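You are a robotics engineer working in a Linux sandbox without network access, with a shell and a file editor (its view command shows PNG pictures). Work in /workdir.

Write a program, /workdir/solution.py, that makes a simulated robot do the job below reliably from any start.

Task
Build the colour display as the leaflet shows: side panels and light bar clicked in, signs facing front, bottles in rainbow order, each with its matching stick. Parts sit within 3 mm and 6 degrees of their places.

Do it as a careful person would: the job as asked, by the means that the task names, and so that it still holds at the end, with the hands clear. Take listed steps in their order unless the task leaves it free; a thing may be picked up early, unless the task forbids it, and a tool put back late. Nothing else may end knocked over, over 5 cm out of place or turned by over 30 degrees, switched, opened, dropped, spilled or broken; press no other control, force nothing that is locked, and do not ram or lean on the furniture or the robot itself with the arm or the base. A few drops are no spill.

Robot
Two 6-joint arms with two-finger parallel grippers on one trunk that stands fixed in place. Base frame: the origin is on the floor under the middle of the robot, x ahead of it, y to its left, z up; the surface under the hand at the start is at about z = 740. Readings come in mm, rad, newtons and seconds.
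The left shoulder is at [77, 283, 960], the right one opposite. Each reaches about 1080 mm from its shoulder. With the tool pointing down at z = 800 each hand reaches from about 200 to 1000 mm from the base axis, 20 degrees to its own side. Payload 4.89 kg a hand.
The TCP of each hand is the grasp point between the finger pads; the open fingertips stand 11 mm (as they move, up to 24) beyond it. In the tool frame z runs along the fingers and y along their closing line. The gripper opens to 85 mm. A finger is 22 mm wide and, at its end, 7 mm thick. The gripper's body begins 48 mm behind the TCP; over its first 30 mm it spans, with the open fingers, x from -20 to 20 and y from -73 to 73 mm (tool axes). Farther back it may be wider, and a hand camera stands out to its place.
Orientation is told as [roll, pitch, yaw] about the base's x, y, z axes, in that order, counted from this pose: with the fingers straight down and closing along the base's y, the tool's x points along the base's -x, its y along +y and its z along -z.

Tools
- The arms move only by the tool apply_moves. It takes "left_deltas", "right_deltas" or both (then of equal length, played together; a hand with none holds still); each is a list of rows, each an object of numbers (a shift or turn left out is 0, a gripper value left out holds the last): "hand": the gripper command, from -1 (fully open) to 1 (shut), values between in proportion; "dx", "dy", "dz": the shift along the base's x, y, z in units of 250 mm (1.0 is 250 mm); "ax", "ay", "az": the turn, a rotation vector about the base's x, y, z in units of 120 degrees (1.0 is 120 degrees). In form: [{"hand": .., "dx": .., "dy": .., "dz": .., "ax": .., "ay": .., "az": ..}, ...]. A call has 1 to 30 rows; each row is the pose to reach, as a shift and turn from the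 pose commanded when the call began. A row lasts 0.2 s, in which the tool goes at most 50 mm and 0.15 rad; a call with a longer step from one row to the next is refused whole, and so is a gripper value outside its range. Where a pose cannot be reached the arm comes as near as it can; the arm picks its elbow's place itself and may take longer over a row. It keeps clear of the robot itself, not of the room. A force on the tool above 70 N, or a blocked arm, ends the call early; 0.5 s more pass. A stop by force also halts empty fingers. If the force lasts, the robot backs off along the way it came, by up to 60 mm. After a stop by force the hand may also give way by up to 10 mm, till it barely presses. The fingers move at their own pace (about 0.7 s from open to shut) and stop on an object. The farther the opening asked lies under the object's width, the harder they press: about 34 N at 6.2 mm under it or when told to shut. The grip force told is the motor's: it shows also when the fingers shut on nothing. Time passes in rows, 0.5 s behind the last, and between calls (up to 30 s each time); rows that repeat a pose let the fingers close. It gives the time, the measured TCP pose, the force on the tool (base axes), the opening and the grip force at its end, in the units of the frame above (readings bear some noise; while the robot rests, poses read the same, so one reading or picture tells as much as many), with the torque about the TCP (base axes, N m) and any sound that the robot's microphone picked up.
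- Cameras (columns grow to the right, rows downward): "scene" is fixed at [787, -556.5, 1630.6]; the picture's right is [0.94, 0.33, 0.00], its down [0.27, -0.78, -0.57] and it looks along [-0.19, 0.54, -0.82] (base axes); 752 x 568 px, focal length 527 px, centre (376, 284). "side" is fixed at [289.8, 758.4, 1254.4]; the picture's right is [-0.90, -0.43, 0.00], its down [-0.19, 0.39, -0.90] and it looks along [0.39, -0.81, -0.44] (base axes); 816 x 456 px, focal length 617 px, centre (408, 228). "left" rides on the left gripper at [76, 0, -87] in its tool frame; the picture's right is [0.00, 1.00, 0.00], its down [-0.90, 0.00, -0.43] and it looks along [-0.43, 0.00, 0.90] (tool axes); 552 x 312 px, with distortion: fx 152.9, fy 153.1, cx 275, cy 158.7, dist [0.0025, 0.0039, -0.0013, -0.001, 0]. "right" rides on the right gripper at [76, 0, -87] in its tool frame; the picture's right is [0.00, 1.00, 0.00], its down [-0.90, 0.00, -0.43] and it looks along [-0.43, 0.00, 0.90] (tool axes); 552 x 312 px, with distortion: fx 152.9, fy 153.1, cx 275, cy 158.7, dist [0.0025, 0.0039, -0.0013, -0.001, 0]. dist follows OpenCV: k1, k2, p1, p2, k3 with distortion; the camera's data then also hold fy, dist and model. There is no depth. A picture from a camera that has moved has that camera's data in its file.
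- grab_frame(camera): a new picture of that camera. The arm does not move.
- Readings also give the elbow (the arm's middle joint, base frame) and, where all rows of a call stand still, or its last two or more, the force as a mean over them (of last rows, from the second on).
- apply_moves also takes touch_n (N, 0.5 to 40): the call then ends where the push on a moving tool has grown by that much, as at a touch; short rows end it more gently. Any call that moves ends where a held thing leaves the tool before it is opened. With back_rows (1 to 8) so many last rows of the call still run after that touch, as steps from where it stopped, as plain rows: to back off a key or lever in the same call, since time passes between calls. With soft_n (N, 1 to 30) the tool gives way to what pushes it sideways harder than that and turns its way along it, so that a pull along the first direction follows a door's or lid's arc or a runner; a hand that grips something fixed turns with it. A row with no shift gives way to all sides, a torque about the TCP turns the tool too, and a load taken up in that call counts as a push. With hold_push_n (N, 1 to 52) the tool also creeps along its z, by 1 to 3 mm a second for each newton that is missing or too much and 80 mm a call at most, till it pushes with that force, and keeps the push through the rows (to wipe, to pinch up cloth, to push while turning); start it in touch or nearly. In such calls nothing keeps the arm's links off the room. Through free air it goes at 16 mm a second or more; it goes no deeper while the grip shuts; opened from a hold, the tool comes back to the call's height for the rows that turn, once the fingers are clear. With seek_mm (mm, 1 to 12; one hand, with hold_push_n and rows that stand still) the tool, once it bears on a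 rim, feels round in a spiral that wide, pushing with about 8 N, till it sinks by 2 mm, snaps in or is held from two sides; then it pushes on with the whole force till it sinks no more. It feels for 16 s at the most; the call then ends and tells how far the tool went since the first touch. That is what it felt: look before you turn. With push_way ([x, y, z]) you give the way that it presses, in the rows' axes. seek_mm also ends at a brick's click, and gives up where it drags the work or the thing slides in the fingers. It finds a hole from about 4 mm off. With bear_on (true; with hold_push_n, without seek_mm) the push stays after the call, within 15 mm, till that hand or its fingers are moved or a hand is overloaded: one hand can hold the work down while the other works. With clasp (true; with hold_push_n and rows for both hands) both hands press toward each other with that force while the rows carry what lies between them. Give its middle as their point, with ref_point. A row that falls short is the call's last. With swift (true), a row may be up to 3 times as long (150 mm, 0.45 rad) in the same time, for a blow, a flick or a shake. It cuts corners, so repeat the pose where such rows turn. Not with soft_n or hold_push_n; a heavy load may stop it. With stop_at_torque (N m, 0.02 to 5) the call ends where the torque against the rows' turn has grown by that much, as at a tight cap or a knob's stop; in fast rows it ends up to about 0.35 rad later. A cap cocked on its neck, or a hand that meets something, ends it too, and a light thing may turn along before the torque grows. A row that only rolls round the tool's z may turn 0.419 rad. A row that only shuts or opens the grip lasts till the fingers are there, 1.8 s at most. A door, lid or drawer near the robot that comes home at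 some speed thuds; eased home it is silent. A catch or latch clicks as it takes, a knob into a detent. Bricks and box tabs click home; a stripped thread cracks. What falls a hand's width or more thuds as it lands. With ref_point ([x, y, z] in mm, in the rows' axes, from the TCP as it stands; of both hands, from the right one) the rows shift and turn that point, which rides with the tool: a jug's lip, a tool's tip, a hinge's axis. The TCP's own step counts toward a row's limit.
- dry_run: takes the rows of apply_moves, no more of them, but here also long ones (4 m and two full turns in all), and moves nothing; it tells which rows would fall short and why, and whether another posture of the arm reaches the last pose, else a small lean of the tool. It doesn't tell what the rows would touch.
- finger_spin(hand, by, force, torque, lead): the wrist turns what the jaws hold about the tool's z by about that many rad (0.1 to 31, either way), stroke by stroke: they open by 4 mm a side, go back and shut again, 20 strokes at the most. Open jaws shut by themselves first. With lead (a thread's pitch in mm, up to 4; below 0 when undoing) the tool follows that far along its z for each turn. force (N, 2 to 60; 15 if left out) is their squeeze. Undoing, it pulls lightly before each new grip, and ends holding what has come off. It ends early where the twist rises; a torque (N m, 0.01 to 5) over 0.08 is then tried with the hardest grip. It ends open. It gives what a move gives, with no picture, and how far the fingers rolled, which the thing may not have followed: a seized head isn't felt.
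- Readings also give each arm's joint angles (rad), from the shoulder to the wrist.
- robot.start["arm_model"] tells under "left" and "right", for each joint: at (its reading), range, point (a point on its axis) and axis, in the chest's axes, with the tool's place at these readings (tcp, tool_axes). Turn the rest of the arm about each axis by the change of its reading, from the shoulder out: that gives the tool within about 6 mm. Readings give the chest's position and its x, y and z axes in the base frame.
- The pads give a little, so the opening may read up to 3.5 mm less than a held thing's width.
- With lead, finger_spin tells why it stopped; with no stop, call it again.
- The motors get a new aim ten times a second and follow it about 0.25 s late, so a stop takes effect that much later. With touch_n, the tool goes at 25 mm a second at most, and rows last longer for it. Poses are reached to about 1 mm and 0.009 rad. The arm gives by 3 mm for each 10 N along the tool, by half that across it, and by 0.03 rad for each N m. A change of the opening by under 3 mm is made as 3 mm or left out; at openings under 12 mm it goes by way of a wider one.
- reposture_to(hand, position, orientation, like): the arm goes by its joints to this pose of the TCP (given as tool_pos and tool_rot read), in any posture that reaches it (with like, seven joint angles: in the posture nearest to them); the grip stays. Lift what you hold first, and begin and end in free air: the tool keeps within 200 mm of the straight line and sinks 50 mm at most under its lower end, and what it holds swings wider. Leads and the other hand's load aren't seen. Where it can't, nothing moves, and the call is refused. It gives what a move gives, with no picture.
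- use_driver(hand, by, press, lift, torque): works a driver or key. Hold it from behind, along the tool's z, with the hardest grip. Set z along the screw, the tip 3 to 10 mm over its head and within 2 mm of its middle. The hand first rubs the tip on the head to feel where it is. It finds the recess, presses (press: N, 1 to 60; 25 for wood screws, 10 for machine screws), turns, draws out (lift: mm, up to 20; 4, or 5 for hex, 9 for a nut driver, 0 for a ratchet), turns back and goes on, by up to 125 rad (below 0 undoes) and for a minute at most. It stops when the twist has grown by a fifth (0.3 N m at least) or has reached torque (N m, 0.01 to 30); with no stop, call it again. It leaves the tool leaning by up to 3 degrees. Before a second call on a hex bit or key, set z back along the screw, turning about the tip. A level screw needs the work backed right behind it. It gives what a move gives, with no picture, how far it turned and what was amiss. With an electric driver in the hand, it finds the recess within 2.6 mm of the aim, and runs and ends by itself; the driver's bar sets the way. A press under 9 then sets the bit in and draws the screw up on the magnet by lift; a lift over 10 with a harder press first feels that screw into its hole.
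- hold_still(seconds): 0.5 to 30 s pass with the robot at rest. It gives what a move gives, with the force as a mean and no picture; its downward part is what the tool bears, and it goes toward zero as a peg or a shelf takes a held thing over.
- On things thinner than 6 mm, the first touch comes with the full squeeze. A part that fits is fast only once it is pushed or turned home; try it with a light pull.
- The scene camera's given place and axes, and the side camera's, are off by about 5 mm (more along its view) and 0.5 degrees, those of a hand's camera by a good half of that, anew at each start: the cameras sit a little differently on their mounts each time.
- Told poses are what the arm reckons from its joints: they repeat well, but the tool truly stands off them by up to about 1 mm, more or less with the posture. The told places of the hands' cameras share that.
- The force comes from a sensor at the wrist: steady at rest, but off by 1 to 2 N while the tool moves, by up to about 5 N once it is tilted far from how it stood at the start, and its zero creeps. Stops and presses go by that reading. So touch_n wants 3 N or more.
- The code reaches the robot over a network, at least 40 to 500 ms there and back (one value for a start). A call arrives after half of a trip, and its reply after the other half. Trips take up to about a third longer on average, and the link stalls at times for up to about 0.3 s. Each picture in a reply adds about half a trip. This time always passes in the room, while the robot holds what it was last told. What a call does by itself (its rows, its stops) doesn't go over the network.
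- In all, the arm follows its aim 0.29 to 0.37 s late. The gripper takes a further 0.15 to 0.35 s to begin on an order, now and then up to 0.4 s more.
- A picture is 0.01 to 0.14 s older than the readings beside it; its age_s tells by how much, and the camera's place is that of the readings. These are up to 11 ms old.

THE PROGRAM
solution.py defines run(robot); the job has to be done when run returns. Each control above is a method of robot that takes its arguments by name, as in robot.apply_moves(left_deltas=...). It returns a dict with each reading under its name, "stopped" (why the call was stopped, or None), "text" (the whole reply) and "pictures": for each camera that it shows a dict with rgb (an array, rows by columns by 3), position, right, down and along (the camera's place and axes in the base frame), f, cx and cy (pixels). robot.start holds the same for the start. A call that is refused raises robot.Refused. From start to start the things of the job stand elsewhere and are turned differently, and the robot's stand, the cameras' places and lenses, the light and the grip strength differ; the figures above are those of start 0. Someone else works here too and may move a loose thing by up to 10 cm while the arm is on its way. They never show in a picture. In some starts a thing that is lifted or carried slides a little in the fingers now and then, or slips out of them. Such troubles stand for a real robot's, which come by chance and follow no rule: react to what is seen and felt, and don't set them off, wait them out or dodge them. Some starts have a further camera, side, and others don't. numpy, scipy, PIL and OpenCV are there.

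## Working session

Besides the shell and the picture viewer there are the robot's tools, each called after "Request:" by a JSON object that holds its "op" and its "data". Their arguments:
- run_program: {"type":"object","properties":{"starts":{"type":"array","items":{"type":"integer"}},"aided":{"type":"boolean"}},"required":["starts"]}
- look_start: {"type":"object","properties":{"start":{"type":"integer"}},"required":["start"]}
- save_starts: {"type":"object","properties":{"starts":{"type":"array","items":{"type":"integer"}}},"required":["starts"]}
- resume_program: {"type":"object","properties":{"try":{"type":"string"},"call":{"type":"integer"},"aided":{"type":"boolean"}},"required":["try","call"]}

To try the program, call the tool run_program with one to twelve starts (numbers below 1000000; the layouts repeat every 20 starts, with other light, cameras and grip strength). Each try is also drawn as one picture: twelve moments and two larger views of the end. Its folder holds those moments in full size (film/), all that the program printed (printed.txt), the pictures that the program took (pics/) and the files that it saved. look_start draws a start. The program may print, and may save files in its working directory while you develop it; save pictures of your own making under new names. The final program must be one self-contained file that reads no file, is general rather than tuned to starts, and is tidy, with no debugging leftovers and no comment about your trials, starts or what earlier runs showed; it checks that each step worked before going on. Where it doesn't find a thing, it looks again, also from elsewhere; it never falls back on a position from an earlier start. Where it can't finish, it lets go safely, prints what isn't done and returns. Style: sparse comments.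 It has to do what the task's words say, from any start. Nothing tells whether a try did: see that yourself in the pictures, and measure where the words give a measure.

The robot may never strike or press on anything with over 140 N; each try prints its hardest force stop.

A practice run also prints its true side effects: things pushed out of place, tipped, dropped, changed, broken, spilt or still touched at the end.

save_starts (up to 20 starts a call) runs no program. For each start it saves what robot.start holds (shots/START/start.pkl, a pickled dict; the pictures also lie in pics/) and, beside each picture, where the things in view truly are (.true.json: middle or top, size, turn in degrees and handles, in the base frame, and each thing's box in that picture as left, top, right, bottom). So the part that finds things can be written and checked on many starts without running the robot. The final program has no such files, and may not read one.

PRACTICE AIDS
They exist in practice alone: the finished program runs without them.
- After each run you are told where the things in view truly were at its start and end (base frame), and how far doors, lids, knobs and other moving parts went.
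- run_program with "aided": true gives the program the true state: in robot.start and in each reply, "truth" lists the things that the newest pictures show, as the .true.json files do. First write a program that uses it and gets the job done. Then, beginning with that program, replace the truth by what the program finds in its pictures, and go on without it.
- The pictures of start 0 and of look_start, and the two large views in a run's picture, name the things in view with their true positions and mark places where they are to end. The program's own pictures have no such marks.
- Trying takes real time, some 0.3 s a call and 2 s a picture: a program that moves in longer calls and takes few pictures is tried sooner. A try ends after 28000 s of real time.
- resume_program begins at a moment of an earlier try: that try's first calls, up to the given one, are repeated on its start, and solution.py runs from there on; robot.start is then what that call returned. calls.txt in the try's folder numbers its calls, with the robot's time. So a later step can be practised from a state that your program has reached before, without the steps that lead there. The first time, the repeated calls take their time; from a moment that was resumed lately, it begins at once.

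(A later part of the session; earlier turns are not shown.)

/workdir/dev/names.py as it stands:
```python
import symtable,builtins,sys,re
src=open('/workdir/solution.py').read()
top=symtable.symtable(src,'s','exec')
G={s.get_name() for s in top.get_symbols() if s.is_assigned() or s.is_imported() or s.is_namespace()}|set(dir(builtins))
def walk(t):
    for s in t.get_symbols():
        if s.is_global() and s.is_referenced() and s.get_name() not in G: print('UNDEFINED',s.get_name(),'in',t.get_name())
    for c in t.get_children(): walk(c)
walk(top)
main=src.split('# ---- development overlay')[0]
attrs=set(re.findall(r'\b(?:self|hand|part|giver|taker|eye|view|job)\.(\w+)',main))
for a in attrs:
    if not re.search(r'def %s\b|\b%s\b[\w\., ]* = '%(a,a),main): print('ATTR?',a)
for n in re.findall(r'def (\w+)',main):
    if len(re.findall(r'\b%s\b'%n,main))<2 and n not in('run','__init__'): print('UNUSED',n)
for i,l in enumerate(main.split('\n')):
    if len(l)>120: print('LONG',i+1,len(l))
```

```bash
cd /workdir; sed -n 1,330p src/e_job.py
```

```text
# ---------------------------------------------------------------- the job

# the leaflet leans behind the kit
BACKDROP = Shape([Solid(None, np.r_[grid((200, 340), across(480), 0), grid(340, across(480), 260)])])
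FALLEN = [pose(yaw=yaw) @ pose(**side) for yaw in range(0, 360, 12)
          for side in ({}, {"roll": 90}, {"pitch": 90}, {"pitch": -90})]


class Job:
    def __init__(self, robot):
        self.robot = robot
        self.hands = [Hand(robot, "left"), Hand(robot, "right")]
        self.base = Part("base", BASE, None, (0, 0, 0), 0)
        self.parts = leaflet(self.base)
        self.holders = []
        self.done = set()

    # ---- getting about

    def other(self, hand):
        return self.hands[hand is self.hands[0]]

    def things(self, without=None):
        parts = [p for p in [self.base] + self.parts if p is not without and p.pose is not None]
        return [(p.shape, p.pose) for p in parts] + self.holders

    def ground(self, without, margin, extra=()):
        return Ground(self.things(without) + list(extra), self.base.pose[2, 3], margin)

    def travel(self, hand, goal, exact=True):
        """Goes to the goal by a low way that is clear of the known things. An inexact goal may be raised."""
        ground = self.ground(hand.part, 10, [(BACKDROP, self.base.pose)])
        body = np.r_[hand.shape.skin[::7], gripper(2 * round(hand.opening / 2)).skin[::7]]
        if hand.part:
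            body = np.r_[hand.shape.skin[::7], apply(inv(hand.grip), hand.part.shape.skin[::3])]

        def lift(T):
            return max(0, ground.lift(apply(T, body)) + 20)

        if not exact:
            goal = moved(goal, UP * lift(goal))
        front, ways = -self.base.pose[:3, 0], []
        for first, last in product((0, 45, 90, 135) if hand.part else (0, 90), repeat=2):
            a, b = moved(hand.aim, first * front), moved(goal, last * front)
            way = [hand.aim] + line(hand.aim, a, 12) + line(a, b, 12) + line(b, goal, 12)
            at = np.array([T[:3, 3] for T in way])
            run = np.r_[0, norm(np.diff(at[:, :2], axis=0), axis=1).cumsum()]
            needed = at[:, 2] + [lift(T) for T in way]
            heights = (needed - 2 * np.maximum(abs(run - run[:, None]) - 12, 0)).max(1)
            cost = len(way) * (heights.mean() - at[:, 2].min() + 40) + 10 * heights.max()
            ways.append((cost, [moved(T, UP * (z - T[2, 3])) for T, z in zip(way, heights)]))
        way = min(ways, key=lambda w: w[0])[1]
        path = line(hand.aim, way[0], 40) + [way[0]]
        for T, after in zip(way, way[1:] + way[-1:]):
            shift, turn = gap(path[-1], after)
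            if norm(shift) > 40 or norm(turn) > 0.12 or T is way[-1]:
                path += line(path[-1], T, 45)
        hand.follow(path + [way[-1]] + line(way[-1], goal, 30) + [goal], exact)

    def park(self, hand):
        spot = self.base.pose @ pose((-130, 480 * hand.outward, 220)) @ DOWN
        if norm(gap(spot, hand.pose)[0]) > 50:
            self.travel(hand, spot, exact=False)

    def back_off(self, hand, by=60):
        hand.shift(UP * by)
        hand.settle()

    def by_nearness(self, *poses):
        return sorted(self.hands, key=lambda h: max(norm(T[:2, 3] - h.shoulder) for T in poses) + 120 * h.dazzled)

    # ---- looking

    def view(self, hand, reply=None):
        reply = reply or self.robot.grab_frame(camera=hand.side)
        return View(reply["pictures"][hand.side], hand, [(h.shape, h.pose) for h in self.hands])

    def look(self, hand, at, pitch=-10, yaw=0):
        """A picture with the shut fingers at this place in the base's frame."""
        hand.opening = 0
        self.travel(hand, self.base.pose @ pose(at, pitch=pitch, yaw=yaw) @ DOWN, exact=False)
        return self.view(hand)

    def look_round(self, hand, part, offsets):
        points = apply(inv(self.base.pose) @ part.pose, part.shape.skin)
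        top = np.r_[points[:, :2].mean(0), points[:, 2].max()]
        return [self.look(hand, top + (x, y * hand.outward, z)) for x, y, z in offsets]

    def survey(self, hand):
        self.park(self.other(hand))
        spots = [(-30, -150, 175, -10), (90, 80, 175, 10), (-30, 200, 155, -10), (90, 270, 175, 0),
                 (-30, 350, 155, -10)]
        return [self.look(hand, (x, y * hand.outward, z), pitch) for x, y, z, pitch in spots]

    def find_base(self):
        views = [self.view(hand, self.robot.start) for hand in self.hands]
        places = grid(np.arange(300, 1000, 10), np.arange(-500, 500, 10), 765)
        for x in (500, 700, None):
            found = Evidence(BASE, views, []).search(
                places, [pose(yaw=yaw) for yaw in range(-90, 90, 10)], (5, 5, 0, 0, 0, 3))
            fits = [refine(BASE, found[0][0] @ pose(yaw=yaw), [view], [], (8, 8, 8, 0, 0, 3))
                    for view in views for yaw in (0, 180)]
            T, share = max(fits, key=lambda f: f[1])
            if share > 0.6:
                self.base.pose = T
                return
            for hand in self.hands if x else ():
                hand.follow(line(hand.aim, pose((x, 200 * hand.outward, 1080)) @ DOWN, 40), exact=False)
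                views.append(self.view(hand))
        raise Failed("the base isn't to be seen")

    def calibrate(self, hand):
        self.park(self.other(hand))
        side = hand.outward
        views = [self.look(hand, (0, 100 * side, 215), 15)]
        self.base.pose = refine(BASE, self.base.pose, views, [], (8, 8, 8, 0, 0, 3), reaches=(7, 4, 2))[0]
        for rise in (0, 25):
            spots = [(0, 50 * side, 22, 0), (10, -20 * side, -25, 0), (0, 60, 0, 90), (0, -60, 0, -90)]
            views += [self.look(hand, (x, y, 100 + rise), pitch, yaw) for x, y, pitch, yaw in spots]
            self.base.pose, share = calibrate(hand, views, self.base.pose)
            hand.dazzled = np.mean([view.dazzled for view in views]) > 0.5
            if share > (0.35 if hand.dazzled else 0.7):
                return views
        raise Failed("the %s camera doesn't show the base clearly" % hand.side)

    def measure(self, part, T, views):
        """The pose near T that fits the pictures best, and the share of its edges that they show."""
        others = self.things(part)
        if tilt(T) > 12 or abs(T[2, 3] - self.base.pose[2, 3] - part.stand) > 3.5:
            T, share = refine(part.shape, T, views, others, (3, 3, 3, 8, 8, 4 * part.play[2]), T @ pose(part.middle))
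            axis = max(np.r_[T[:3, :3].T, -T[:3, :3].T], key=lambda a: a[2])
            middle = pose(apply(T, part.middle))
            flat = moved(middle, turn=np.cross(axis, UP)) @ inv(middle) @ T
            return favour_first([refine(part.shape, flat, views, others, (2, 2, 2, 0.5, 0.5, 3), middle), (T, share)],
                                0.05)
        upright = pose((*T[:2, 3], self.base.pose[2, 3] + part.stand), yaw=heading(T))
        starts = [upright @ pose((0, 0, 0), *lean) for lean in part.leans]
        return favour_first([refine(part.shape, T, views, others, (2, 2, 0.3, *part.play)) for T in starts])

    def spot(self, part, views, fallen, least=0):
        """Seeks the part all over the board, standing or in any pose; tells whether it was found."""
        evidence = Evidence(part.shape, views, [t for t in self.things(part) if t[0].marks])
        xs, ys = np.arange(-200, 280, 4), np.arange(-480, 480, 4)
        level = part.stand + part.shape.marks[0][2][:, 2].mean()
        guesses = evidence.search(apply(self.base.pose, grid(xs, ys, level)),
                                  [self.base.pose @ pose(yaw=yaw) for yaw in part.turns],
                                  (3, 3, 0, 0, 0, 3 * (len(part.turns) > 1)))
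        found = [(*self.measure(part, T, views), rating) for T, rating in guesses[:2] if rating > 0.2]
        if fallen:
            guesses = evidence.search(apply(self.base.pose, grid(xs, ys, np.arange(-7, 200, 5))), FALLEN,
                                      (3, 3, 3, 10, 10, 10))
            for T in [T for guess, rating in guesses if rating > 0.25 for T in part.flips(guess)]:
                T, share = self.measure(part, self.measure(part, T, views)[0], views)
                found.append((T, share, evidence.rate(T[None])[0] - 0.05))
        T, share, rating = max(found, key=lambda f: f[1] + f[2], default=(None, 0, 0))
        part.found = share + rating > least
        if part.found:
            before = self.base.pose if part.pose is None else part.pose
            part.pose = read_sign(T, before, views) if isinstance(part, Sign) else T
        return part.found

    def take_stock(self):
        self.find_base()
        views = [view for hand in self.hands for view in self.calibrate(hand) + self.survey(hand)]
        for part in sorted(self.parts, key=lambda p: -len(p.shape.skin)):
            if self.spot(part, views, False) and part.holder:
                self.holders.append((part.holder, part.pose))
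        panels = [p for p in self.parts[:2] if p.found]
        for panel, T in zip(panels, sorted((p.pose for p in panels), key=lambda T: T[1, 3])):
            panel.pose = T

    def seek(self, part):
        """Finds a part that isn't where it was: first round there, then everywhere."""
        views = []
        if part.pose is not None:
            hand = self.by_nearness(part.pose)[0]
            self.park(self.other(hand))
            x, y, _ = apply(inv(self.base.pose) @ part.pose, part.middle)
            views += [self.look(hand, (x + dx, y + dy, 130)) for dx, dy in ((-20, 90), (90, 0), (-20, -90))]
            self.follow_board(views, self.base)
            if self.spot(part, views, True, 1.1):
                return
        if not self.spot(part, views + [view for hand in self.hands for view in self.survey(hand)], True):
            raise Failed("it isn't to be seen")

    def follow_board(self, views, on):
        """The base slides easily and takes along what is on it."""
        others = self.things(self.base)
        T, share = refine(BASE, self.base.pose, views, others, (2, 2, 0.4, 0, 0, 0.3))
        if share < 0.6:
            T, share = favour_first([(T, share), refine(BASE, self.base.pose, views, others, (8, 8, 0.4, 0, 0, 3),
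                                                        reaches=(12, 8, 5, 3, 2, 1.5))])
        if share > 0.4:
            slide = T @ inv(self.base.pose)
            for part in self.done | {self.base}:
                part.pose = slide @ part.pose
        if on is not self.base:
            T, share = refine(on.shape, on.pose, views, self.things(on), (1, 1, 0.4, 0, 0, 0.2))
            if share > 0.4:
                on.pose = T

    def inspect_grip(self, hand):
        """Has the other hand look at how the held part sits in the fingers."""
        part, eye = hand.part, self.other(hand)
        views = [self.view(hand)]
        x, y, z = apply(inv(self.base.pose) @ part.pose, part.middle)
        eye.opening = 0
        for dx, dy, roll, pitch in ((-20, 165, -25, 0), (-130, 130, -20, -20)):
            at = (x + dx, y + dy * eye.outward, z + 50)
            self.travel(eye, self.base.pose @ pose(at, roll * eye.outward, pitch) @ DOWN, exact=False)
            views.append(self.view(eye))
        self.park(eye)
        self.follow_board(views, part.on)
        self.fit_grip(hand, views, (2, 0.2, 3, 0.4, 4, 0.2), (0, -6, 6), 0.35)

    def fit_grip(self, hand, views, spread, turns, least):
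        """Fits how the held part sits in the fingers; it may have slid down or turned between them."""
        part, pads = hand.part, hand.pose @ pose((0, 0, 12))
        guesses = [(pads @ pose(pitch=turn) @ inv(pads) @ part.pose, spread) for turn in turns]
        guesses += [(moved(part.pose, -slide * UP), np.maximum(spread, (0, 0, 2, 0, 0, 0))) for slide in (4, 8, 12, 16)]
        T, share = favour_first([refine(part.shape, T, views, self.things(part), spread, pads, (3, 2, 1.5, 1.5))
                                 for T, spread in guesses])
        if share > least:
            part.pose, hand.grip = T, inv(T) @ hand.pose

    # ---- taking

    def plan(self, part):
        """A hand, a turn of the part's frame and a grip that serve both where it stands and at its seat."""
        ground = self.ground(part, 0)
        opened = gripper(2 * round(part.width / 2) + 14).skin
        for hand in self.by_nearness(part.pose, part.seat) if tilt(part.pose) < (40 if part.pinches else 65) else ():
            self.park(self.other(hand))
            options = []
            for turn, grip in product(part.alike, part.grips):
                take, put = part.pose @ pose(yaw=turn) @ grip, part.seat @ grip
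                twists = [heading(T @ DOWN) + 20 * hand.outward for T in (take, put)]
                cost = (50 * max(0, ground.lift(apply(take, opened))) + 3 * tilt(grip @ DOWN)
                        + max(map(abs, twists)) + 2 * abs(turn) * (turn < 180))
                options.append((cost, turn, grip, take, put))
            for _, turn, grip, take, put in sorted(options, key=lambda o: o[0])[:3]:
                if hand.reaches(moved(take, 45 * UP), take, blend(take, moved(put, 90 * UP), 0.5),
                                moved(put, (part.depth + 25) * UP), put):
                    return hand, turn, grip
        return None

    def take(self, part):
        """Looks at the part from close by and grips it, unless it turns out to be in its seat."""
        plan = self.plan(part)
        if not plan:
            return self.take_fallen(part)
        hand, turn, grip = plan
        part.pose = part.pose @ pose(yaw=turn)
        aside = -90 if abs(grip[1, 1]) > 0.5 else 0
        views = self.look_round(hand, part, [(-10, aside, 60)])
        hand.opening = part.width + 14
        self.travel(hand, part.pose @ moved(grip, 60 * UP), exact=False)
        views.append(self.view(hand))
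        self.follow_board(views, self.base)
        T, share = self.measure(part, part.pose, views)
        if share < (0.2 if hand.dazzled else 0.7 if isinstance(part, Shelf) else 0.42):
            raise Failed("it isn't where it was")
        part.pose = T
        if part.in_seat() and not part.clicks:
            return None
        if tilt(T) < 3:
            square = pose(apply(T, (0, 0, grip[2, 3] - 12)), yaw=heading(T)) @ pose((0, 0, 12 - grip[2, 3]))
            grip = inv(T) @ square @ grip
        above = T @ moved(grip, 40 * UP)
        hand.follow(line(hand.aim, above, 20) + [above])
        if hand.shift(-40 * T[:3, 2], 5, touch_n=8):
            raise Failed("the fingers met something")
        hand.close_on(part, grip, part.width)
        hand.shift(20 * UP, 6)
        return hand

    def take_fallen(self, part):
        """Picks up a part that lies, and passes it to the other hand's proper grip."""
        giver = self.by_nearness(part.pose)[0]
        taker = self.other(giver)
        self.park(taker)
        views = self.look_round(giver, part, [(0, 60, 50), (80, 0, 50), (0, -60, 50)])
        T, share = self.measure(part, part.pose, views)
        if share < 0.3:
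            raise Failed("it isn't where it was")
        part.pose = read_sign(T, T, views) if isinstance(part, Sign) else T
        for _, tool, width, T, meeting, grip in self.ways_to_pinch(giver, part)[:20]:
            if (giver.reaches(moved(tool, 60 * UP), tool, meeting @ inv(T) @ tool)
                    and taker.reaches(meeting @ grip @ pose((0, 0, -250)))):
                break
        else:
            raise Failed("it lies where the fingers can't get at it")
        part.misses.append(tool)
        giver.opening = width + 8
        self.travel(giver, tool @ pose((0, 0, -35)))
        if giver.shift(39 * tool[:3, 2], 2.2, touch_n=4):
            giver.shift(-tool[:3, 2] * (0.4 + fingertip(width) - fingertip(width + 8)))
        giver.close_on(part, inv(T) @ giver.pose, width)
        self.back_off(giver, 30)
        self.travel(giver, meeting @ giver.grip)
        self.pass_over(giver, taker, grip)
        return taker

    def ways_to_pinch(self, giver, part):
        """Best first: cost, the tool's pose, the width, the part's frame now and at the meeting, the next grip."""
        T, ways = part.pose, []
        floor = min(self.base.pose[2, 3], apply(T, part.shape.skin)[:, 2].min())
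        grounds = [Ground(self.things(part), floor, margin) for margin in (0, 2.5, 5)]
        for (pinch, width), pitch, yaw, aside in product(part.pinches, range(0, 360, 15), (0, 180), (0, -2.5, 2.5)):
            tool = T @ pinch @ pose(pitch=pitch) @ pose((0, aside, 6 - fingertip(width)), yaw=yaw)
            if tilt(tool @ DOWN) > 50:
                continue
            lifts = np.maximum([g.lift(apply(tool, gripper(width + 8).skin[::3])) for g in grounds], 0)
            if lifts[0] > 9:
                continue
            tool = moved(tool, UP * lifts[0])
            cost = (tilt(tool @ DOWN) + 100 * abs(tool[2, 1]) + 0.2 * abs(heading(tool @ DOWN)) + lifts @ (12, 4, 2)
                    + 4 * abs(aside) + 0.3 * abs(pinch[1, 3])
                    + 60 * sum(norm(gap(tool, miss)[0]) < 5 for miss in part.misses))
            ways.append((cost, tool, width))
        ways, ground, full = sorted(ways, key=lambda w: w[0])[:60], self.ground(part, 10), []
        for (cost, tool, width), turn, grip in product(ways, part.alike, part.grips):
            meeting, awkward = self.meeting(giver, inv(T @ pose(yaw=turn)) @ tool, grip, ground)
            full.append((cost + awkward, tool, width, T @ pose(yaw=turn), meeting, grip))
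        return sorted(full, key=lambda w: w[0])

    def meeting(self, giver, held, grip, ground):
        """A pose of the part in which both tools point down and at each other, and how awkward it is."""
```

```bash
cd /workdir; sed -n 331,600p src/e_job.py; cat src/z_dev.py; cat dev/mk.sh dev/z_drop.py
```

```text
        a, b = held[:3, 2], grip[:3, 2]
        sideways = np.array([0, -giver.outward, 0])
        T = np.eye(4)
        T[:3, :3] = Rotation.align_vectors([-UP, sideways], [unit(a + b), unit(a - b)])[0].as_matrix()
        T[:3, 3] = (self.base.pose[0, 3] - 110, 0, self.base.pose[2, 3] + 90) - apply(T, (held + grip)[:3, 3] / 2)
        hands = [apply(T @ g, gripper(20).skin[::40]) for g in (held, grip)]
        T[2, 3] += max(0, ground.lift(np.concatenate(hands)) + 30)
        room = cKDTree(hands[0]).query(hands[1])[0].min()
        twist = max(abs(heading(T @ g @ DOWN)) for g in (held, grip))
        return T, 20 * max(0, 15 - room) + 3 * max(0, twist - 120) + 60 * abs(a @ b) + tilt(grip @ DOWN)

    def pass_over(self, giver, taker, grip):
        part = giver.part
        taker.opening = part.width + 24
        self.travel(taker, part.pose @ grip @ pose((0, 0, -70)))
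        views = [self.view(taker), self.view(giver)]
        pads = giver.pose @ pose((0, 0, 20))
        T = Evidence(part.shape, views, []).climb(part.pose, (1.5, 0.3, 1.5, 2, 5, 1), pads)[0]
        T = favour_first([refine(part.shape, T, views, [], (2, 1, 2, 4, 6, 2), pads) for T in (part.pose, T)])[0]
        giver.grip = inv(T) @ giver.pose
        before = T @ grip @ pose((0, 0, -45))
        taker.follow(line(taker.aim, before, 20) + line(before, T @ grip, 10))
        taker.close_on(part, grip, part.width)
        giver.let_go()
        giver.open(giver.width + 6)
        giver.shift(-60 * giver.aim[:3, 2])
        self.park(giver)
        self.travel(taker, moved(part.seat @ grip, (part.depth + 30) * UP))
        self.inspect_grip(taker)

    # ---- putting

    def height(self, part):
        return gap(part.seat, part.pose)[0][2]

    def aim_foot(self, hand, offset, height):
        """The pose to command for the foot to be at this offset from its seat, given how the tool truly tilts."""
        part = hand.part
        foot = hand.aim[:3, 3] + hand.pose[:3, :3] @ inv(hand.grip)[:3, 3]
        shift = apply(part.seat, (*offset, 0)) - foot
        return moved(hand.aim, (*shift[:2], height - self.height(part)))

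    def hover(self, hand):
        part = hand.part
        return moved(part.seat @ pose(pitch=part.lean_in) @ hand.grip, (part.depth + 20) * UP)

    def lower(self, hand, offset, start):
        """Feels down at this offset from the seat; gives the height over it at which the part stops."""
        hand.play(line(hand.aim, self.aim_foot(hand, offset, start), 10))
        hand.feel(self.height(hand.part) + hand.part.sink)
        return self.height(hand.part)

    def feel_in(self, hand):
        """Dabs the part round its seat, likeliest place first, till it sinks in; False if it doesn't."""
        part = hand.part
        offsets = grid(across(3, 31), across(3, 31), 0)[:, :2]
        covers = np.prod(ramp(0.55, abs(offsets[:, None] - offsets), 0.5), axis=2)
        doubt = 1.9 - 1.0 * abs(hand.grip[:2, 1])
        belief = (1 + norm(offsets / doubt, axis=1) ** 2) ** -2.5
        start = self.height(part)
        for _ in range(9):
            height = self.lower(hand, offsets[(covers @ belief).argmax()], start)
            if height < part.depth - 3:
                return True
            if height > part.depth + 2:
                break
            missed = apply(inv(part.seat), part.pose[:3, 3])[:2]
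            belief *= 1 - 0.9 * covers[norm(offsets - missed, axis=1).argmin()]
            start = height + 4
        return False

    def put(self, hand):
        part = hand.part
        self.travel(hand, self.hover(hand))
        views = [self.view(hand)]
        self.follow_board(views, part.on)
        if isinstance(part, (Stick, Bottle, Shelf)):
            self.fit_grip(hand, views, (0.5, 0.15, 0.3, 1, 0.7, 0.2), (0,), 0.5)
        hand.clicked = False
        for _ in range(4):
            hand.play(line(hand.aim, self.hover(hand), 20))
            if self.feel_in(hand):
                return
            self.back_off(hand, 20)
            self.inspect_grip(hand)
        raise Failed("it doesn't go in")

    def click_in(self, hand):
        part = hand.part
        if not hand.clicked:
            hand.press(24)
            hand.shift(UP * gap(hand.aim, hand.pose)[0], 5)
        hand.let_go()
        part.pose = part.seat
        self.back_off(hand)
        for y in (0, -50, 50) if isinstance(part, Bar) else (0, 0):
            if not hand.clicked:
                hand.opening = 0
                self.travel(hand, part.seat @ pose((0, y, 2 * part.middle[2] + 40), yaw=heading(hand.grip @ DOWN))
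                            @ DOWN)
                hand.feel(25)
                proud = apply(inv(part.seat) @ hand.pose, (0, 0, fingertip(0)))[2] - 2 * part.middle[2]
                if abs(proud) > 5:
                    raise Failed("it isn't in its seat")
                hand.press(50)
                self.back_off(hand)

    def release(self, hand):
        part = hand.part
        if part.clicks:
            return self.click_in(hand)
        if part.sink > 0 and self.height(part) > 2:
            hand.shift(-UP * (self.height(part) + 3), 1.5, touch_n=10)
        hand.let_go()
        part.pose = part.seat
        hand.shift(70 * (-hand.aim[:3, 2] if isinstance(part, Sign) else UP))
        hand.settle()

    def mount(self, part):
        if not part.found:
            self.seek(part)
        part.found = False
        hand = self.take(part)
        if hand:
            self.put(hand)
            self.release(hand)
        return not hand or self.check(part, [self.view(hand)])

    def stand_up(self, part):
        """Sweeps a part that leans in its slot upright, against the slot's wall, without gripping it."""
        hand = self.by_nearness(part.seat)[0]
        self.park(self.other(hand))

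        def at(x, rise=0):
            tips = part.seat @ pose((x, 0, height + rise), pitch=pitch)
            return tips @ pose(yaw=-yaw * hand.outward) @ DOWN @ pose((0, 0, -fingertip(narrow)))

        for bias in (0, -1, 1, 0):
            height, pitch, yaw, hand.opening, narrow, strokes = part.sweeps[0]
            self.travel(hand, at(0.5, 32))
            views = [self.view(hand)]
            self.follow_board(views, part.on)
            if self.check(part, views) and part.straight():
                return True
            if abs((inv(part.seat) @ part.pose)[1, 2]) > 0.06:
                height, pitch, yaw, hand.opening, narrow, strokes = part.sweeps[-1]
                self.travel(hand, at(0.5, 32))
            hand.follow([at(0.5, 20)] * 2)
            if not hand.feel(20, 4):
                hand.open(narrow)
                for x in np.add(strokes, bias):
                    hand.play(line(hand.aim, at(x), 1 if narrow < 10 else 2) + [at(x)], touch_n=4)
                hand.open(narrow + 10)
            self.back_off(hand, 29)
        return False

    def check(self, part, views):
        """Whether the pictures show the part in its seat."""
        others = self.things(part)
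        fits = [refine(part.shape, part.seat @ pose((0, 0, 5), *lean) @ pose((0, 0, -5)), views, others,
                       (0.4, 0.4, 0.3, 0.7, 0.7, 0.2), reaches=(2, 1.5)) for lean in part.leans]
        part.pose, share = max(fits, key=lambda f: f[1])
        return part.clicks or (share > 0.25 and part.in_seat())

    def free_hands(self):
        """Sets down whatever is held and raises the hands."""
        for hand in self.hands:
            if hand.part:
                try:
                    hand.feel(200, 4)
                except Failed:
                    pass
                hand.let_go()
            if hand.pose[2, 3] < self.base.pose[2, 3] + 200:
                self.back_off(hand)

    def attempt(self, action, part, tries):
        for _ in range(tries):
            try:
                if action(part):
                    return True
            except (Failed, self.robot.Refused) as trouble:
                print("%s: %s" % (part.name, trouble))
                self.free_hands()
        return False

    def review(self):
        """Looks the display over and strikes off the parts that turn out not to be in their seats."""
        views = []
        for hand in self.hands:
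            self.park(self.other(hand))
            views += [self.look(hand, (x, y * hand.outward, z)) for x, y, z in ((-10, 50, 210), (-60, 170, 170))]
        self.follow_board(views, self.parts[3] if self.parts[3] in self.done else self.base)
        self.done = {part for part in self.done if self.check(part, views)}

    def assemble(self):
        for _, step in groupby(self.parts, lambda p: (type(p), p.on)):
            step = [part for part in step if part not in self.done]
            for part in step:
                needs = self.parts[:2] if isinstance(part, Shelf) else [part.on]
                if self.done.issuperset(set(needs) - {self.base}) and self.attempt(self.mount, part, 7):
                    self.done.add(part)
            if step and isinstance(step[0], Stick):
                for part in self.parts:
                    if part in self.done and part.sweeps and part.on is step[0].on:
                        self.attempt(self.stand_up, part, 2)

    def build(self):
        for hand in self.hands:
            hand.settle()
        self.take_stock()
        for _ in range(3):
            self.assemble()
            for part in self.parts:
                if part in self.done and not part.straight():
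                    self.attempt(self.stand_up, part, 2)
            self.review()
            if not self.amiss():
                break
        for hand in self.hands:
            self.park(hand)

    def amiss(self):
        return [part.name for part in self.parts if not (part in self.done and part.straight())]


def run(robot):
    job = Job(robot)
    try:
        job.build()
    except (Failed, robot.Refused) as trouble:
        print("Stopped:", trouble)
        if job.base.pose is not None:
            job.free_hands()
    missing = job.amiss()
    print("Not done: " + ", ".join(missing) if missing else "The display is built.")


# ---- development overlay
import pickle, time, traceback
np.set_printoptions(precision=2,suppress=True,linewidth=200)
LOG=open('log.txt','w'); ST=dict(t=0,truth={},job=None,n=0); SH=[]
def log(*a): print('%.0f'%ST['t'],*a,file=LOG,flush=True)
def e6(T): return np.r_[T[:3,3],Rotation.from_matrix(T[:3,:3]).as_euler('xyz',degrees=True)].round(1)
def tname(p): return {'shelf':'upper display shelf'}.get(p.name,p.name.replace(' bottle',' tester bottle').replace(' stick',' tester stick'))
def err(p,T=None):
    t=ST['truth'].get(tname(p)); T=p.pose if T is None else T
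    if not t or T is None: return ''
    return 'ERR %s tilt %s/%.1f'%((apply(T,p.middle)-t['centre']).round(1),t['tilt'],tilt(T))
def wrap(cls,name,after=None,before=None):
    f=getattr(cls,name)
    def g(s,*a,**k):
        if before: before(s,*a,**k)
        r=f(s,*a,**k)
        if after: after(r,s,*a,**k)
        return r
    setattr(cls,name,g)
def truth(r):
    held=[tname(h.part) for h in ST['job'].hands if h.part] if ST['job'] else []
    for t in r.get('truth') or []:
        o=ST['truth'].get(t['name'])
        if o and t['name'] not in held and (norm(np.subtract(o['centre'],t['centre']))>2.5 or abs(o['tilt']-t['tilt'])>2): log('  MOVED',t['name'],np.subtract(t['centre'],o['centre']),t['yaw'],t['tilt'])
        ST['truth'][t['name']]=t
def onread(s,r):
    ST['t']=r['t']; s.F=np.array(r[s.side+'_wrist_force']); truth(r)
    x=[l[:110] for l in r['text'].split('\n') if not l.startswith(('left','right','chest','t:')) and 'as much as was asked' not in l]
    if x and r['t']: log('  SAYS',s.side,*x)
wrap(Hand,'read',before=onread)
def rel(p): return e6(inv(ST['job'].base.pose)@p.pose) if p.pose is not None else None
_view=Job.view
def view(s,hand,reply=None):
    reply=reply or s.robot.grab_frame(camera=hand.side); truth(reply)
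    p=dict(reply['pictures'][hand.side]); p.update(name=len(SH),cam=hand.side,tp=hand.pose[:3,3],tR=hand.pose[:3,:3],w=hand.width,hands={g.side:(g.pose,g.width) for g in s.hands},truth=list(ST['truth'].values()),t=ST['t'],poses={q.name:q.pose for q in [s.base]+s.parts},mounts={g.side:(g.mount,g.balance) for g in s.hands})
    p['rgb']=cv2.imencode('.jpg',np.ascontiguousarray(np.asarray(p['rgb'],np.uint8)[...,::-1]),[1,96,cv2.IMWRITE_JPEG_SAMPLING_FACTOR,cv2.IMWRITE_JPEG_SAMPLING_FACTOR_444])[1].tobytes()
    SH.append(p); v=_view(s,hand,reply); v.name=p['name']; return v
Job.view=view
_refine=refine
def refine(shape,T,views,*a,**k):
    r=_refine(shape,T,views,*a,**k); who=[f.name for f in traceback.extract_stack() if f.name[0]!='<' and f.name!='g'][-2]
    log('    fit',who,shape.solids[0].colour,[v.name for v in views][:4],e6(inv(T)@r[0]),'%.2f'%r[1]); return r
wrap(Job,'calibrate',lambda r,s,h:log('CAL',h.side,e6(s.base.pose),e6(h.mount),h.balance,h.dazzled))
wrap(Job,'spot',lambda r,s,p,*a:log('SPOT',p.name,r,rel(p),err(p)))
wrap(Evidence,'search',lambda r,s,*a:log('    search',[(e6(T).round().tolist(),round(float(q),2)) for T,q in r[:3]]))
wrap(Job,'mount',before=lambda s,p:log('MOUNT',p.name,rel(p)))
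wrap(Job,'stand_up',before=lambda s,p:log('SWEEP',p.name,err(p)))
wrap(Job,'seek',before=lambda s,p:log('SEEK',p.name))
wrap(Job,'check',lambda r,s,p,v:log('  CHECK',p.name,r,e6(inv(p.seat)@p.pose),err(p)))
wrap(Hand,'close_on',lambda r,s,p,g,w:log('  GRIP',s.side,p.name,s.width,rel(p),e6(g@DOWN),err(p)))
wrap(Hand,'let_go',before=lambda s,*a:s.part and log('  LETGO',s.part.name,e6(inv(s.part.seat)@s.part.pose),s.F,err(s.part)))
wrap(Hand,'play',lambda r,s,p,**k:r and not s.part and log('  STOP',s.side,s.F,gap(p[-1],s.pose)[0]))
wrap(Hand,'press',lambda r,s,f:log('  PRESS',f,s.F,s.pose[:3,3]))
wrap(Hand,'reaches',lambda r,s,*p:r or log('  NOREACH',s.side,[e6(T@DOWN).round().tolist() for T in (p[0],p[-1])]))
wrap(Hand,'arrived',lambda r,s,g:r or log('  OFF',s.side,e6(g@DOWN),*gap(g,s.pose)))
wrap(Job,'lower',lambda r,s,h,o,st:log('  DAB',h.part.name,o,e6(inv(h.part.seat)@h.part.pose),h.F,err(h.part)))
wrap(Job,'inspect_grip',lambda r,s,h:log('  INSPECT',h.part.name,e6(h.grip@DOWN),err(h.part)))
wrap(Job,'fit_grip',lambda r,s,h,*a:log('  HELD',h.part.name,e6(h.grip@DOWN),err(h.part)))
wrap(Job,'build',before=lambda s:ST.update(job=s))
_free=Job.free_hands
def free(s): log('TROUBLE',traceback.format_exc().strip().split('\n')[-1][:200],[f.name for f in traceback.extract_tb(__import__('sys').exc_info()[2]) if f.name!='g']); _free(s)
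Job.free_hands=free
_att=Job.attempt
def att(s,action,part,tries):
    def safe(p):
        try: return action(p)
        except (Failed,s.robot.Refused): raise
        except Exception: log('BUG',*traceback.format_exc().split('\n')[-5:]); raise Failed('BUG')
    return _att(s,safe,part,tries)
Job.attempt=att
_print=print; SAID=set()
def print(*a,**k):
    if 'file' in k or a[0] not in SAID: SAID.add(a[0]); _print(*a,**k)
_run=run
def run(robot):
    try: _run(robot)
    except Exception: log('BUG',*traceback.format_exc().split('\n')[-5:]); print('BUG')
    finally: log('END',{k.replace(' tester',''):t['tilt'] for k,t in ST['truth'].items() if t['tilt']>1}); log('CPU',time.process_time()); pickle.dump(SH,open('shots.pkl','wb'))
cd /workdir; cat src/[a-y]_*.py $@ > solution.py; python3 -m py_compile solution.py; python3 dev/names.py; wc -l solution.py; date

# deliberate drops
DROP=dict(rng=None,used=set(),now=False)
_put=Job.put
def put(s,hand):
    if DROP['rng'] is None: DROP['rng']=np.random.default_rng(int(abs(s.base.pose[0,3])*1e4)%100000)
    p=hand.part; DROP['now']=p not in DROP['used'] and DROP['rng'].random()<CHANCE.get(type(p).__name__,0); DROP['used'].add(p)
    return _put(s,hand)
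Job.put=put
_follow=Hand.follow
def follow(s,path,exact=True):
    if not(DROP['now'] and s.part): return _follow(s,path,exact)
    DROP['now']=False; k=int(DROP['rng'].integers(0,min(len(path)-2,24))); path=path[:k+4]; rows=s.rows(path)
    for r in rows[s.side+'_deltas'][k:]: r['hand']=1-(s.width+5)/42.5
    p=s.part; s.part=None; r=s.robot.apply_moves(**rows); s.aim=path[-1]; s.opening=s.width+5; s.read(r); p.pose=s.pose@inv(s.grip); log('DROP',p.name,rel(p))
    raise Failed('dropped')
Hand.follow=follow
wrap(Job,'ways_to_pinch',lambda r,s,g,p:log('  WAYS',g.side,rel(p),err(p),len(r),*([e6(r[0][1]@DOWN).round(),e6(r[0][4]@inv(r[0][3])@r[0][1]@DOWN).round(),e6(r[0][4]@r[0][5]@DOWN).round(),round(r[0][0])] if r else [])))
```

```bash
cd /workdir; cat dev/h.py dev/ed.py dev/res.py dev/sum.py dev/sum2.py dev/l.sh; ls; ls runs | tail -40
```

```text
import glob,pickle,time,sys
exec(''.join(open(f).read() for f in sorted(glob.glob('/workdir/src/[a-y]_*.py'))))
from vis import save,tile,up
np.set_printoptions(precision=2,suppress=True,linewidth=170)
class FH:
    def __init__(s): s.mount=np.eye(4); s.balance=np.ones(3)
def load(run):
    H={'left':FH(),'right':FH()}; V={}
    for p in pickle.load(open(f'/workdir/runs/{run}/shots.pkl','rb')):
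        if p['cam'] not in H: continue
        if isinstance(p['rgb'],bytes): p['rgb']=cv2.imdecode(np.frombuffer(p['rgb'],np.uint8),1)[...,::-1]
        T=np.eye(4); T[:3,:3]=p['tR']; T[:3,3]=p['tp']
        g=[(gripper(round(w)),P) for P,w in p['hands'].values()] if 'hands' in p else [(gripper(round(p['w'])),T)]
        v=View(p,H[p['cam']],g); v.tool=T; v.truth={t['name']:t for t in p.get('truth') or []}; v.name=p['name']; V[p['name']]=v
    return H,V
def e6(T): return np.r_[T[:3,3],Rotation.from_matrix(T[:3,:3]).as_euler('xyz',degrees=True)]
def draw(v,shape,T,others=(),s=3,crop=True,pad=15,reach=1.5):
    im=up(v.rgb.clip(0,255).astype(np.uint8),s); S=list(outline(v,shape,T,others))
    e=find_edges(v,S,inv(v.pose)@T,reach); uv=v.project(apply(T,e[:,:3]))
    for a,b,w in zip(uv,e[:,3:5],e[:,7]):
        a=tuple(((a+.5)*s-.5).round().astype(int)); b=tuple(((b+.5)*s-.5).round().astype(int))
        if w>.3: cv2.line(im,a,b,(255,255,0),1)
        cv2.circle(im,a,1 if s>3 else 0,(0,255,0) if w>.3 else (255,0,0),-1)
    if crop:
        q=v.project(apply(T,shape.skin)); lo=(q.min(0)-pad).clip(0).astype(int)*s; hi=(q.max(0)+pad).astype(int)*s; im=im[lo[1]:hi[1],lo[0]:hi[0]]
    return im[::-1,::-1].copy()
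RUNS9=(('009_start13',(647,0)),('009_start2',(697,50)),('009_start9',(697,-150)),('009_start18',(647,-100)))
def cal9(run,b):
    H,V=load(run)
    for s in H: T,sh=calibrate(H[s],[V[s[0]+'c%d'%i] for i in range(5)],pose([*b,749]))
    return H,V,T
BOT=dict(red=(10,210),yellow=(10,265),blue=(10,320),purple=(-55,185),pink=(-55,235),orange=(-55,290),green=(-55,345))
STK=dict(yellow=(-68,-195),pink=(-68,-241),green=(-68,-287),red=(-68,-333),blue=(-18,-218),orange=(-18,-264),purple=(-18,-310))
def load2(run):
    S=pickle.load(open(f'/workdir/runs/{run}/shots.pkl','rb')); H,V=load(run)
    for k,(m,b) in S[-1]['mounts'].items(): H[k].mount,H[k].balance=m,b
    for p in S: V[p['name']].poses=p['poses']; V[p['name']].t=p['t']; V[p['name']].cam=p['cam']
    return V
_b=Part('base',BASE,None,(0,0,0),0); PARTS={p.name:p for p in [_b]+leaflet(_b)}
def things(v,without=None): return [(PARTS[n].shape,T) for n,T in v.poses.items() if n!=without and T is not None]
class J(Job):
    def __init__(s,V,i):
        s.base=PARTS['base']; s.parts=[p for p in PARTS.values() if p is not s.base]; s.holders=[]
        for n,T in V[i].poses.items(): PARTS[n].pose=T
        for p in s.parts:
            if p.holder and V[22].poses[p.name] is not None: s.holders.append((p.holder,V[22].poses[p.name]))
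def ed(f,*pairs):
    p='/workdir/src/'+f; s=open(p).read()
    for a,b in zip(pairs[::2],pairs[1::2]):
        if isinstance(a,tuple):
            assert s.count(a[0])==1,(s.count(a[0]),a[0]); i=s.index(a[0]); j=s.index(a[1],i+1) if a[1] else len(s); s=s[:i]+b+s[j:]
        else:
            assert s.count(a)==1,(s.count(a),a); s=s.replace(a,b)
    open(p,'w').write(s)
"""usage: res.py RUN TIME BODYFILE -> builds solution.py that restores the job at the first picture at/after TIME and runs body(job)"""
import sys,pickle,base64,subprocess,re
run,t,body=sys.argv[1],float(sys.argv[2]),sys.argv[3]
S=pickle.load(open(f'/workdir/runs/{run}/shots.pkl','rb'))
i=[k for k,p in enumerate(S) if p['t']>=t][0]; p=S[i]
calls=[l.split() for l in open(f'/workdir/runs/{run}/calls.txt') if 'grab_frame' in l]
print('shot',i,'t',p['t'],'call',calls[i-2])
st=dict(poses={k:None if T is None else T.tolist() for k,T in p['poses'].items()},first={k:None if T is None else T.tolist() for k,T in S[22]['poses'].items()},mounts={k:(m.tolist(),b.tolist()) for k,(m,b) in p['mounts'].items()},truth=p['truth'])
open('/tmp/z_res.py','w').write('''
SAVED=%r
def build(s):
    ST['job']=s; ST['truth']={t['name']:t for t in SAVED['truth']}
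    for q in [s.base]+s.parts: q.pose=None if SAVED['poses'][q.name] is None else np.array(SAVED['poses'][q.name]); q.found=True
    for q in s.parts:
        if isinstance(q.holder,Shape): s.holders.append((q.holder,np.array(SAVED['first'][q.name])))
        if q.pose is not None and q.in_seat(): s.done.add(q)
    for h in s.hands:
        h.mount,h.balance=map(np.array,SAVED['mounts'][h.side]); h.opening=h.width; h.settle()
    body(s,{q.name:q for q in s.parts})
Job.build=build
_hi=Hand.__init__
def hi(s,robot,side):
    robot.start.setdefault('arm_model',{'left':{'point':[[77,283,960]]},'right':{'point':[[77,-283,960]]}})
    if side+'_tool_pos' not in robot.start: robot.start.update(robot.hold_still(seconds=0.5))
    _hi(s,robot,side)
Hand.__init__=hi
'''%st+open(body).read())
subprocess.run(['bash','dev/mk.sh','src/z_dev.py','/tmp/z_res.py'])
import sys,re,glob
for d in sorted(glob.glob('/workdir/runs/%s*'%sys.argv[1])):
    print('==',d.split('/')[-1]); dabs={}; tg={}
    for l in open(d+'/log.txt'):
        l=l.rstrip(); w=l.split()
        if len(w)<2: continue
        k=w[1]
        if k=='DAB': n=' '.join(l.split('[')[0].split()[2:]); dabs[n]=dabs.get(n,0)+1
        if (k=='CAL' and 'True' in l) or k in('TROUBLE','BUG','DROP','WAYS','INSPECT','NOREACH','OFF','END','STOP') or (k=='CHECK' and ' False ' in l) or (k=='SAYS' and 'snap' not in l) or (k=='SPOT' and (' False ' in l or int(w[0])>160)): print(re.sub(r' +',' ',l.replace('<run_path>.',''))[:170])
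    print('dabs',{k:v for k,v in dabs.items() if v>1})
    txt=open(d+'/log.txt').read(); print('sweeps',[(b.split()[0],len(re.findall('CHECK',re.split(r'MOUNT|fit follow_board white \[\d+,',b)[0]))-1) for b in txt.split('SWEEP')[1:] if len(re.findall('CHECK',re.split(r'MOUNT|fit follow_board white \[\d+,',b)[0]))!=2-('header' in b[:9])], txt.count('SWEEP'))
import sys,re,glob
for d in sorted(glob.glob('/workdir/runs/%s*'%sys.argv[1])):
    print('==',d.split('/')[-1]); cur=None; n={}; dabs=0; out=[]
    for l in open(d+'/log.txt'):
        l=re.sub(r' +',' ',l.rstrip().replace('<run_path>.Failed: ','')).replace('[ ','[').replace(' ]',']'); w=l.split()
        if len(w)<2: continue
        k=w[1]
        if k=='MOUNT': cur=' '.join(l.split('[')[0].split()[2:]); n[cur]=n.get(cur,0)+1
        if k=='DAB': dabs+=1
        if n.get(cur,0)>int(sys.argv[2]): continue
        l=re.sub(r'(-?\d+)\.\d*',r'\1',l) if k in('DROP','SPOT','WAYS') else l
        if k=='TROUBLE' and 'dropped' not in l: print(w[0],'  !',l.split('TROUBLE')[1].split('[')[0],l.split("'")[-4:-1:2])
        elif k in('DROP','WAYS','BUG') or (k=='SPOT' and int(w[0])>150) or (k=='CHECK' and ' False ' in l): print(l[:150])
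        elif k=='LETGO' and n.get(cur,0)>1: print(w[0],'  letgo',re.findall(r'\[[^]]*\]',l)[0],'dabs',dabs)
        if k=='LETGO': dabs=0
# l.sh RUN T0 T1 [exclude-regex]
awk -v a=$2 -v b=$3 '$1>=a && $1<=b' /workdir/runs/$1/log.txt | grep -v -E "${4:-zzzz}" | sed -E 's/ +/ /g; s/\[ /[/g; s/ \]/]/g; s/<run_path>.Failed: //; s/.attempt., .safe., .mount., //; s/([0-9])\.([] ])/\1\2/g; s/-0([] ])/0\1/g' | cut -c1-170
__pycache__
dev
pics
runs
shots
solution.py
src
start0
v
016_start16
016_start18
016_start19
016_start5
016_start6
016_start7
016_start8
017_start1
017_start12
017_start5
017_start6
018_start1
019_start13
019_start3
019_start4
019_start9
020_start13
020_start3
020_start4
020_start9
021_start20
021_start25
021_start27
021_start28
021_start30
021_start31
021_start34
021_start35
021_start36
021_start37
021_start38
021_start39
022_start20
022_start25
022_start27
022_start28
022_start30
022_start31
022_start35
022_start36
```

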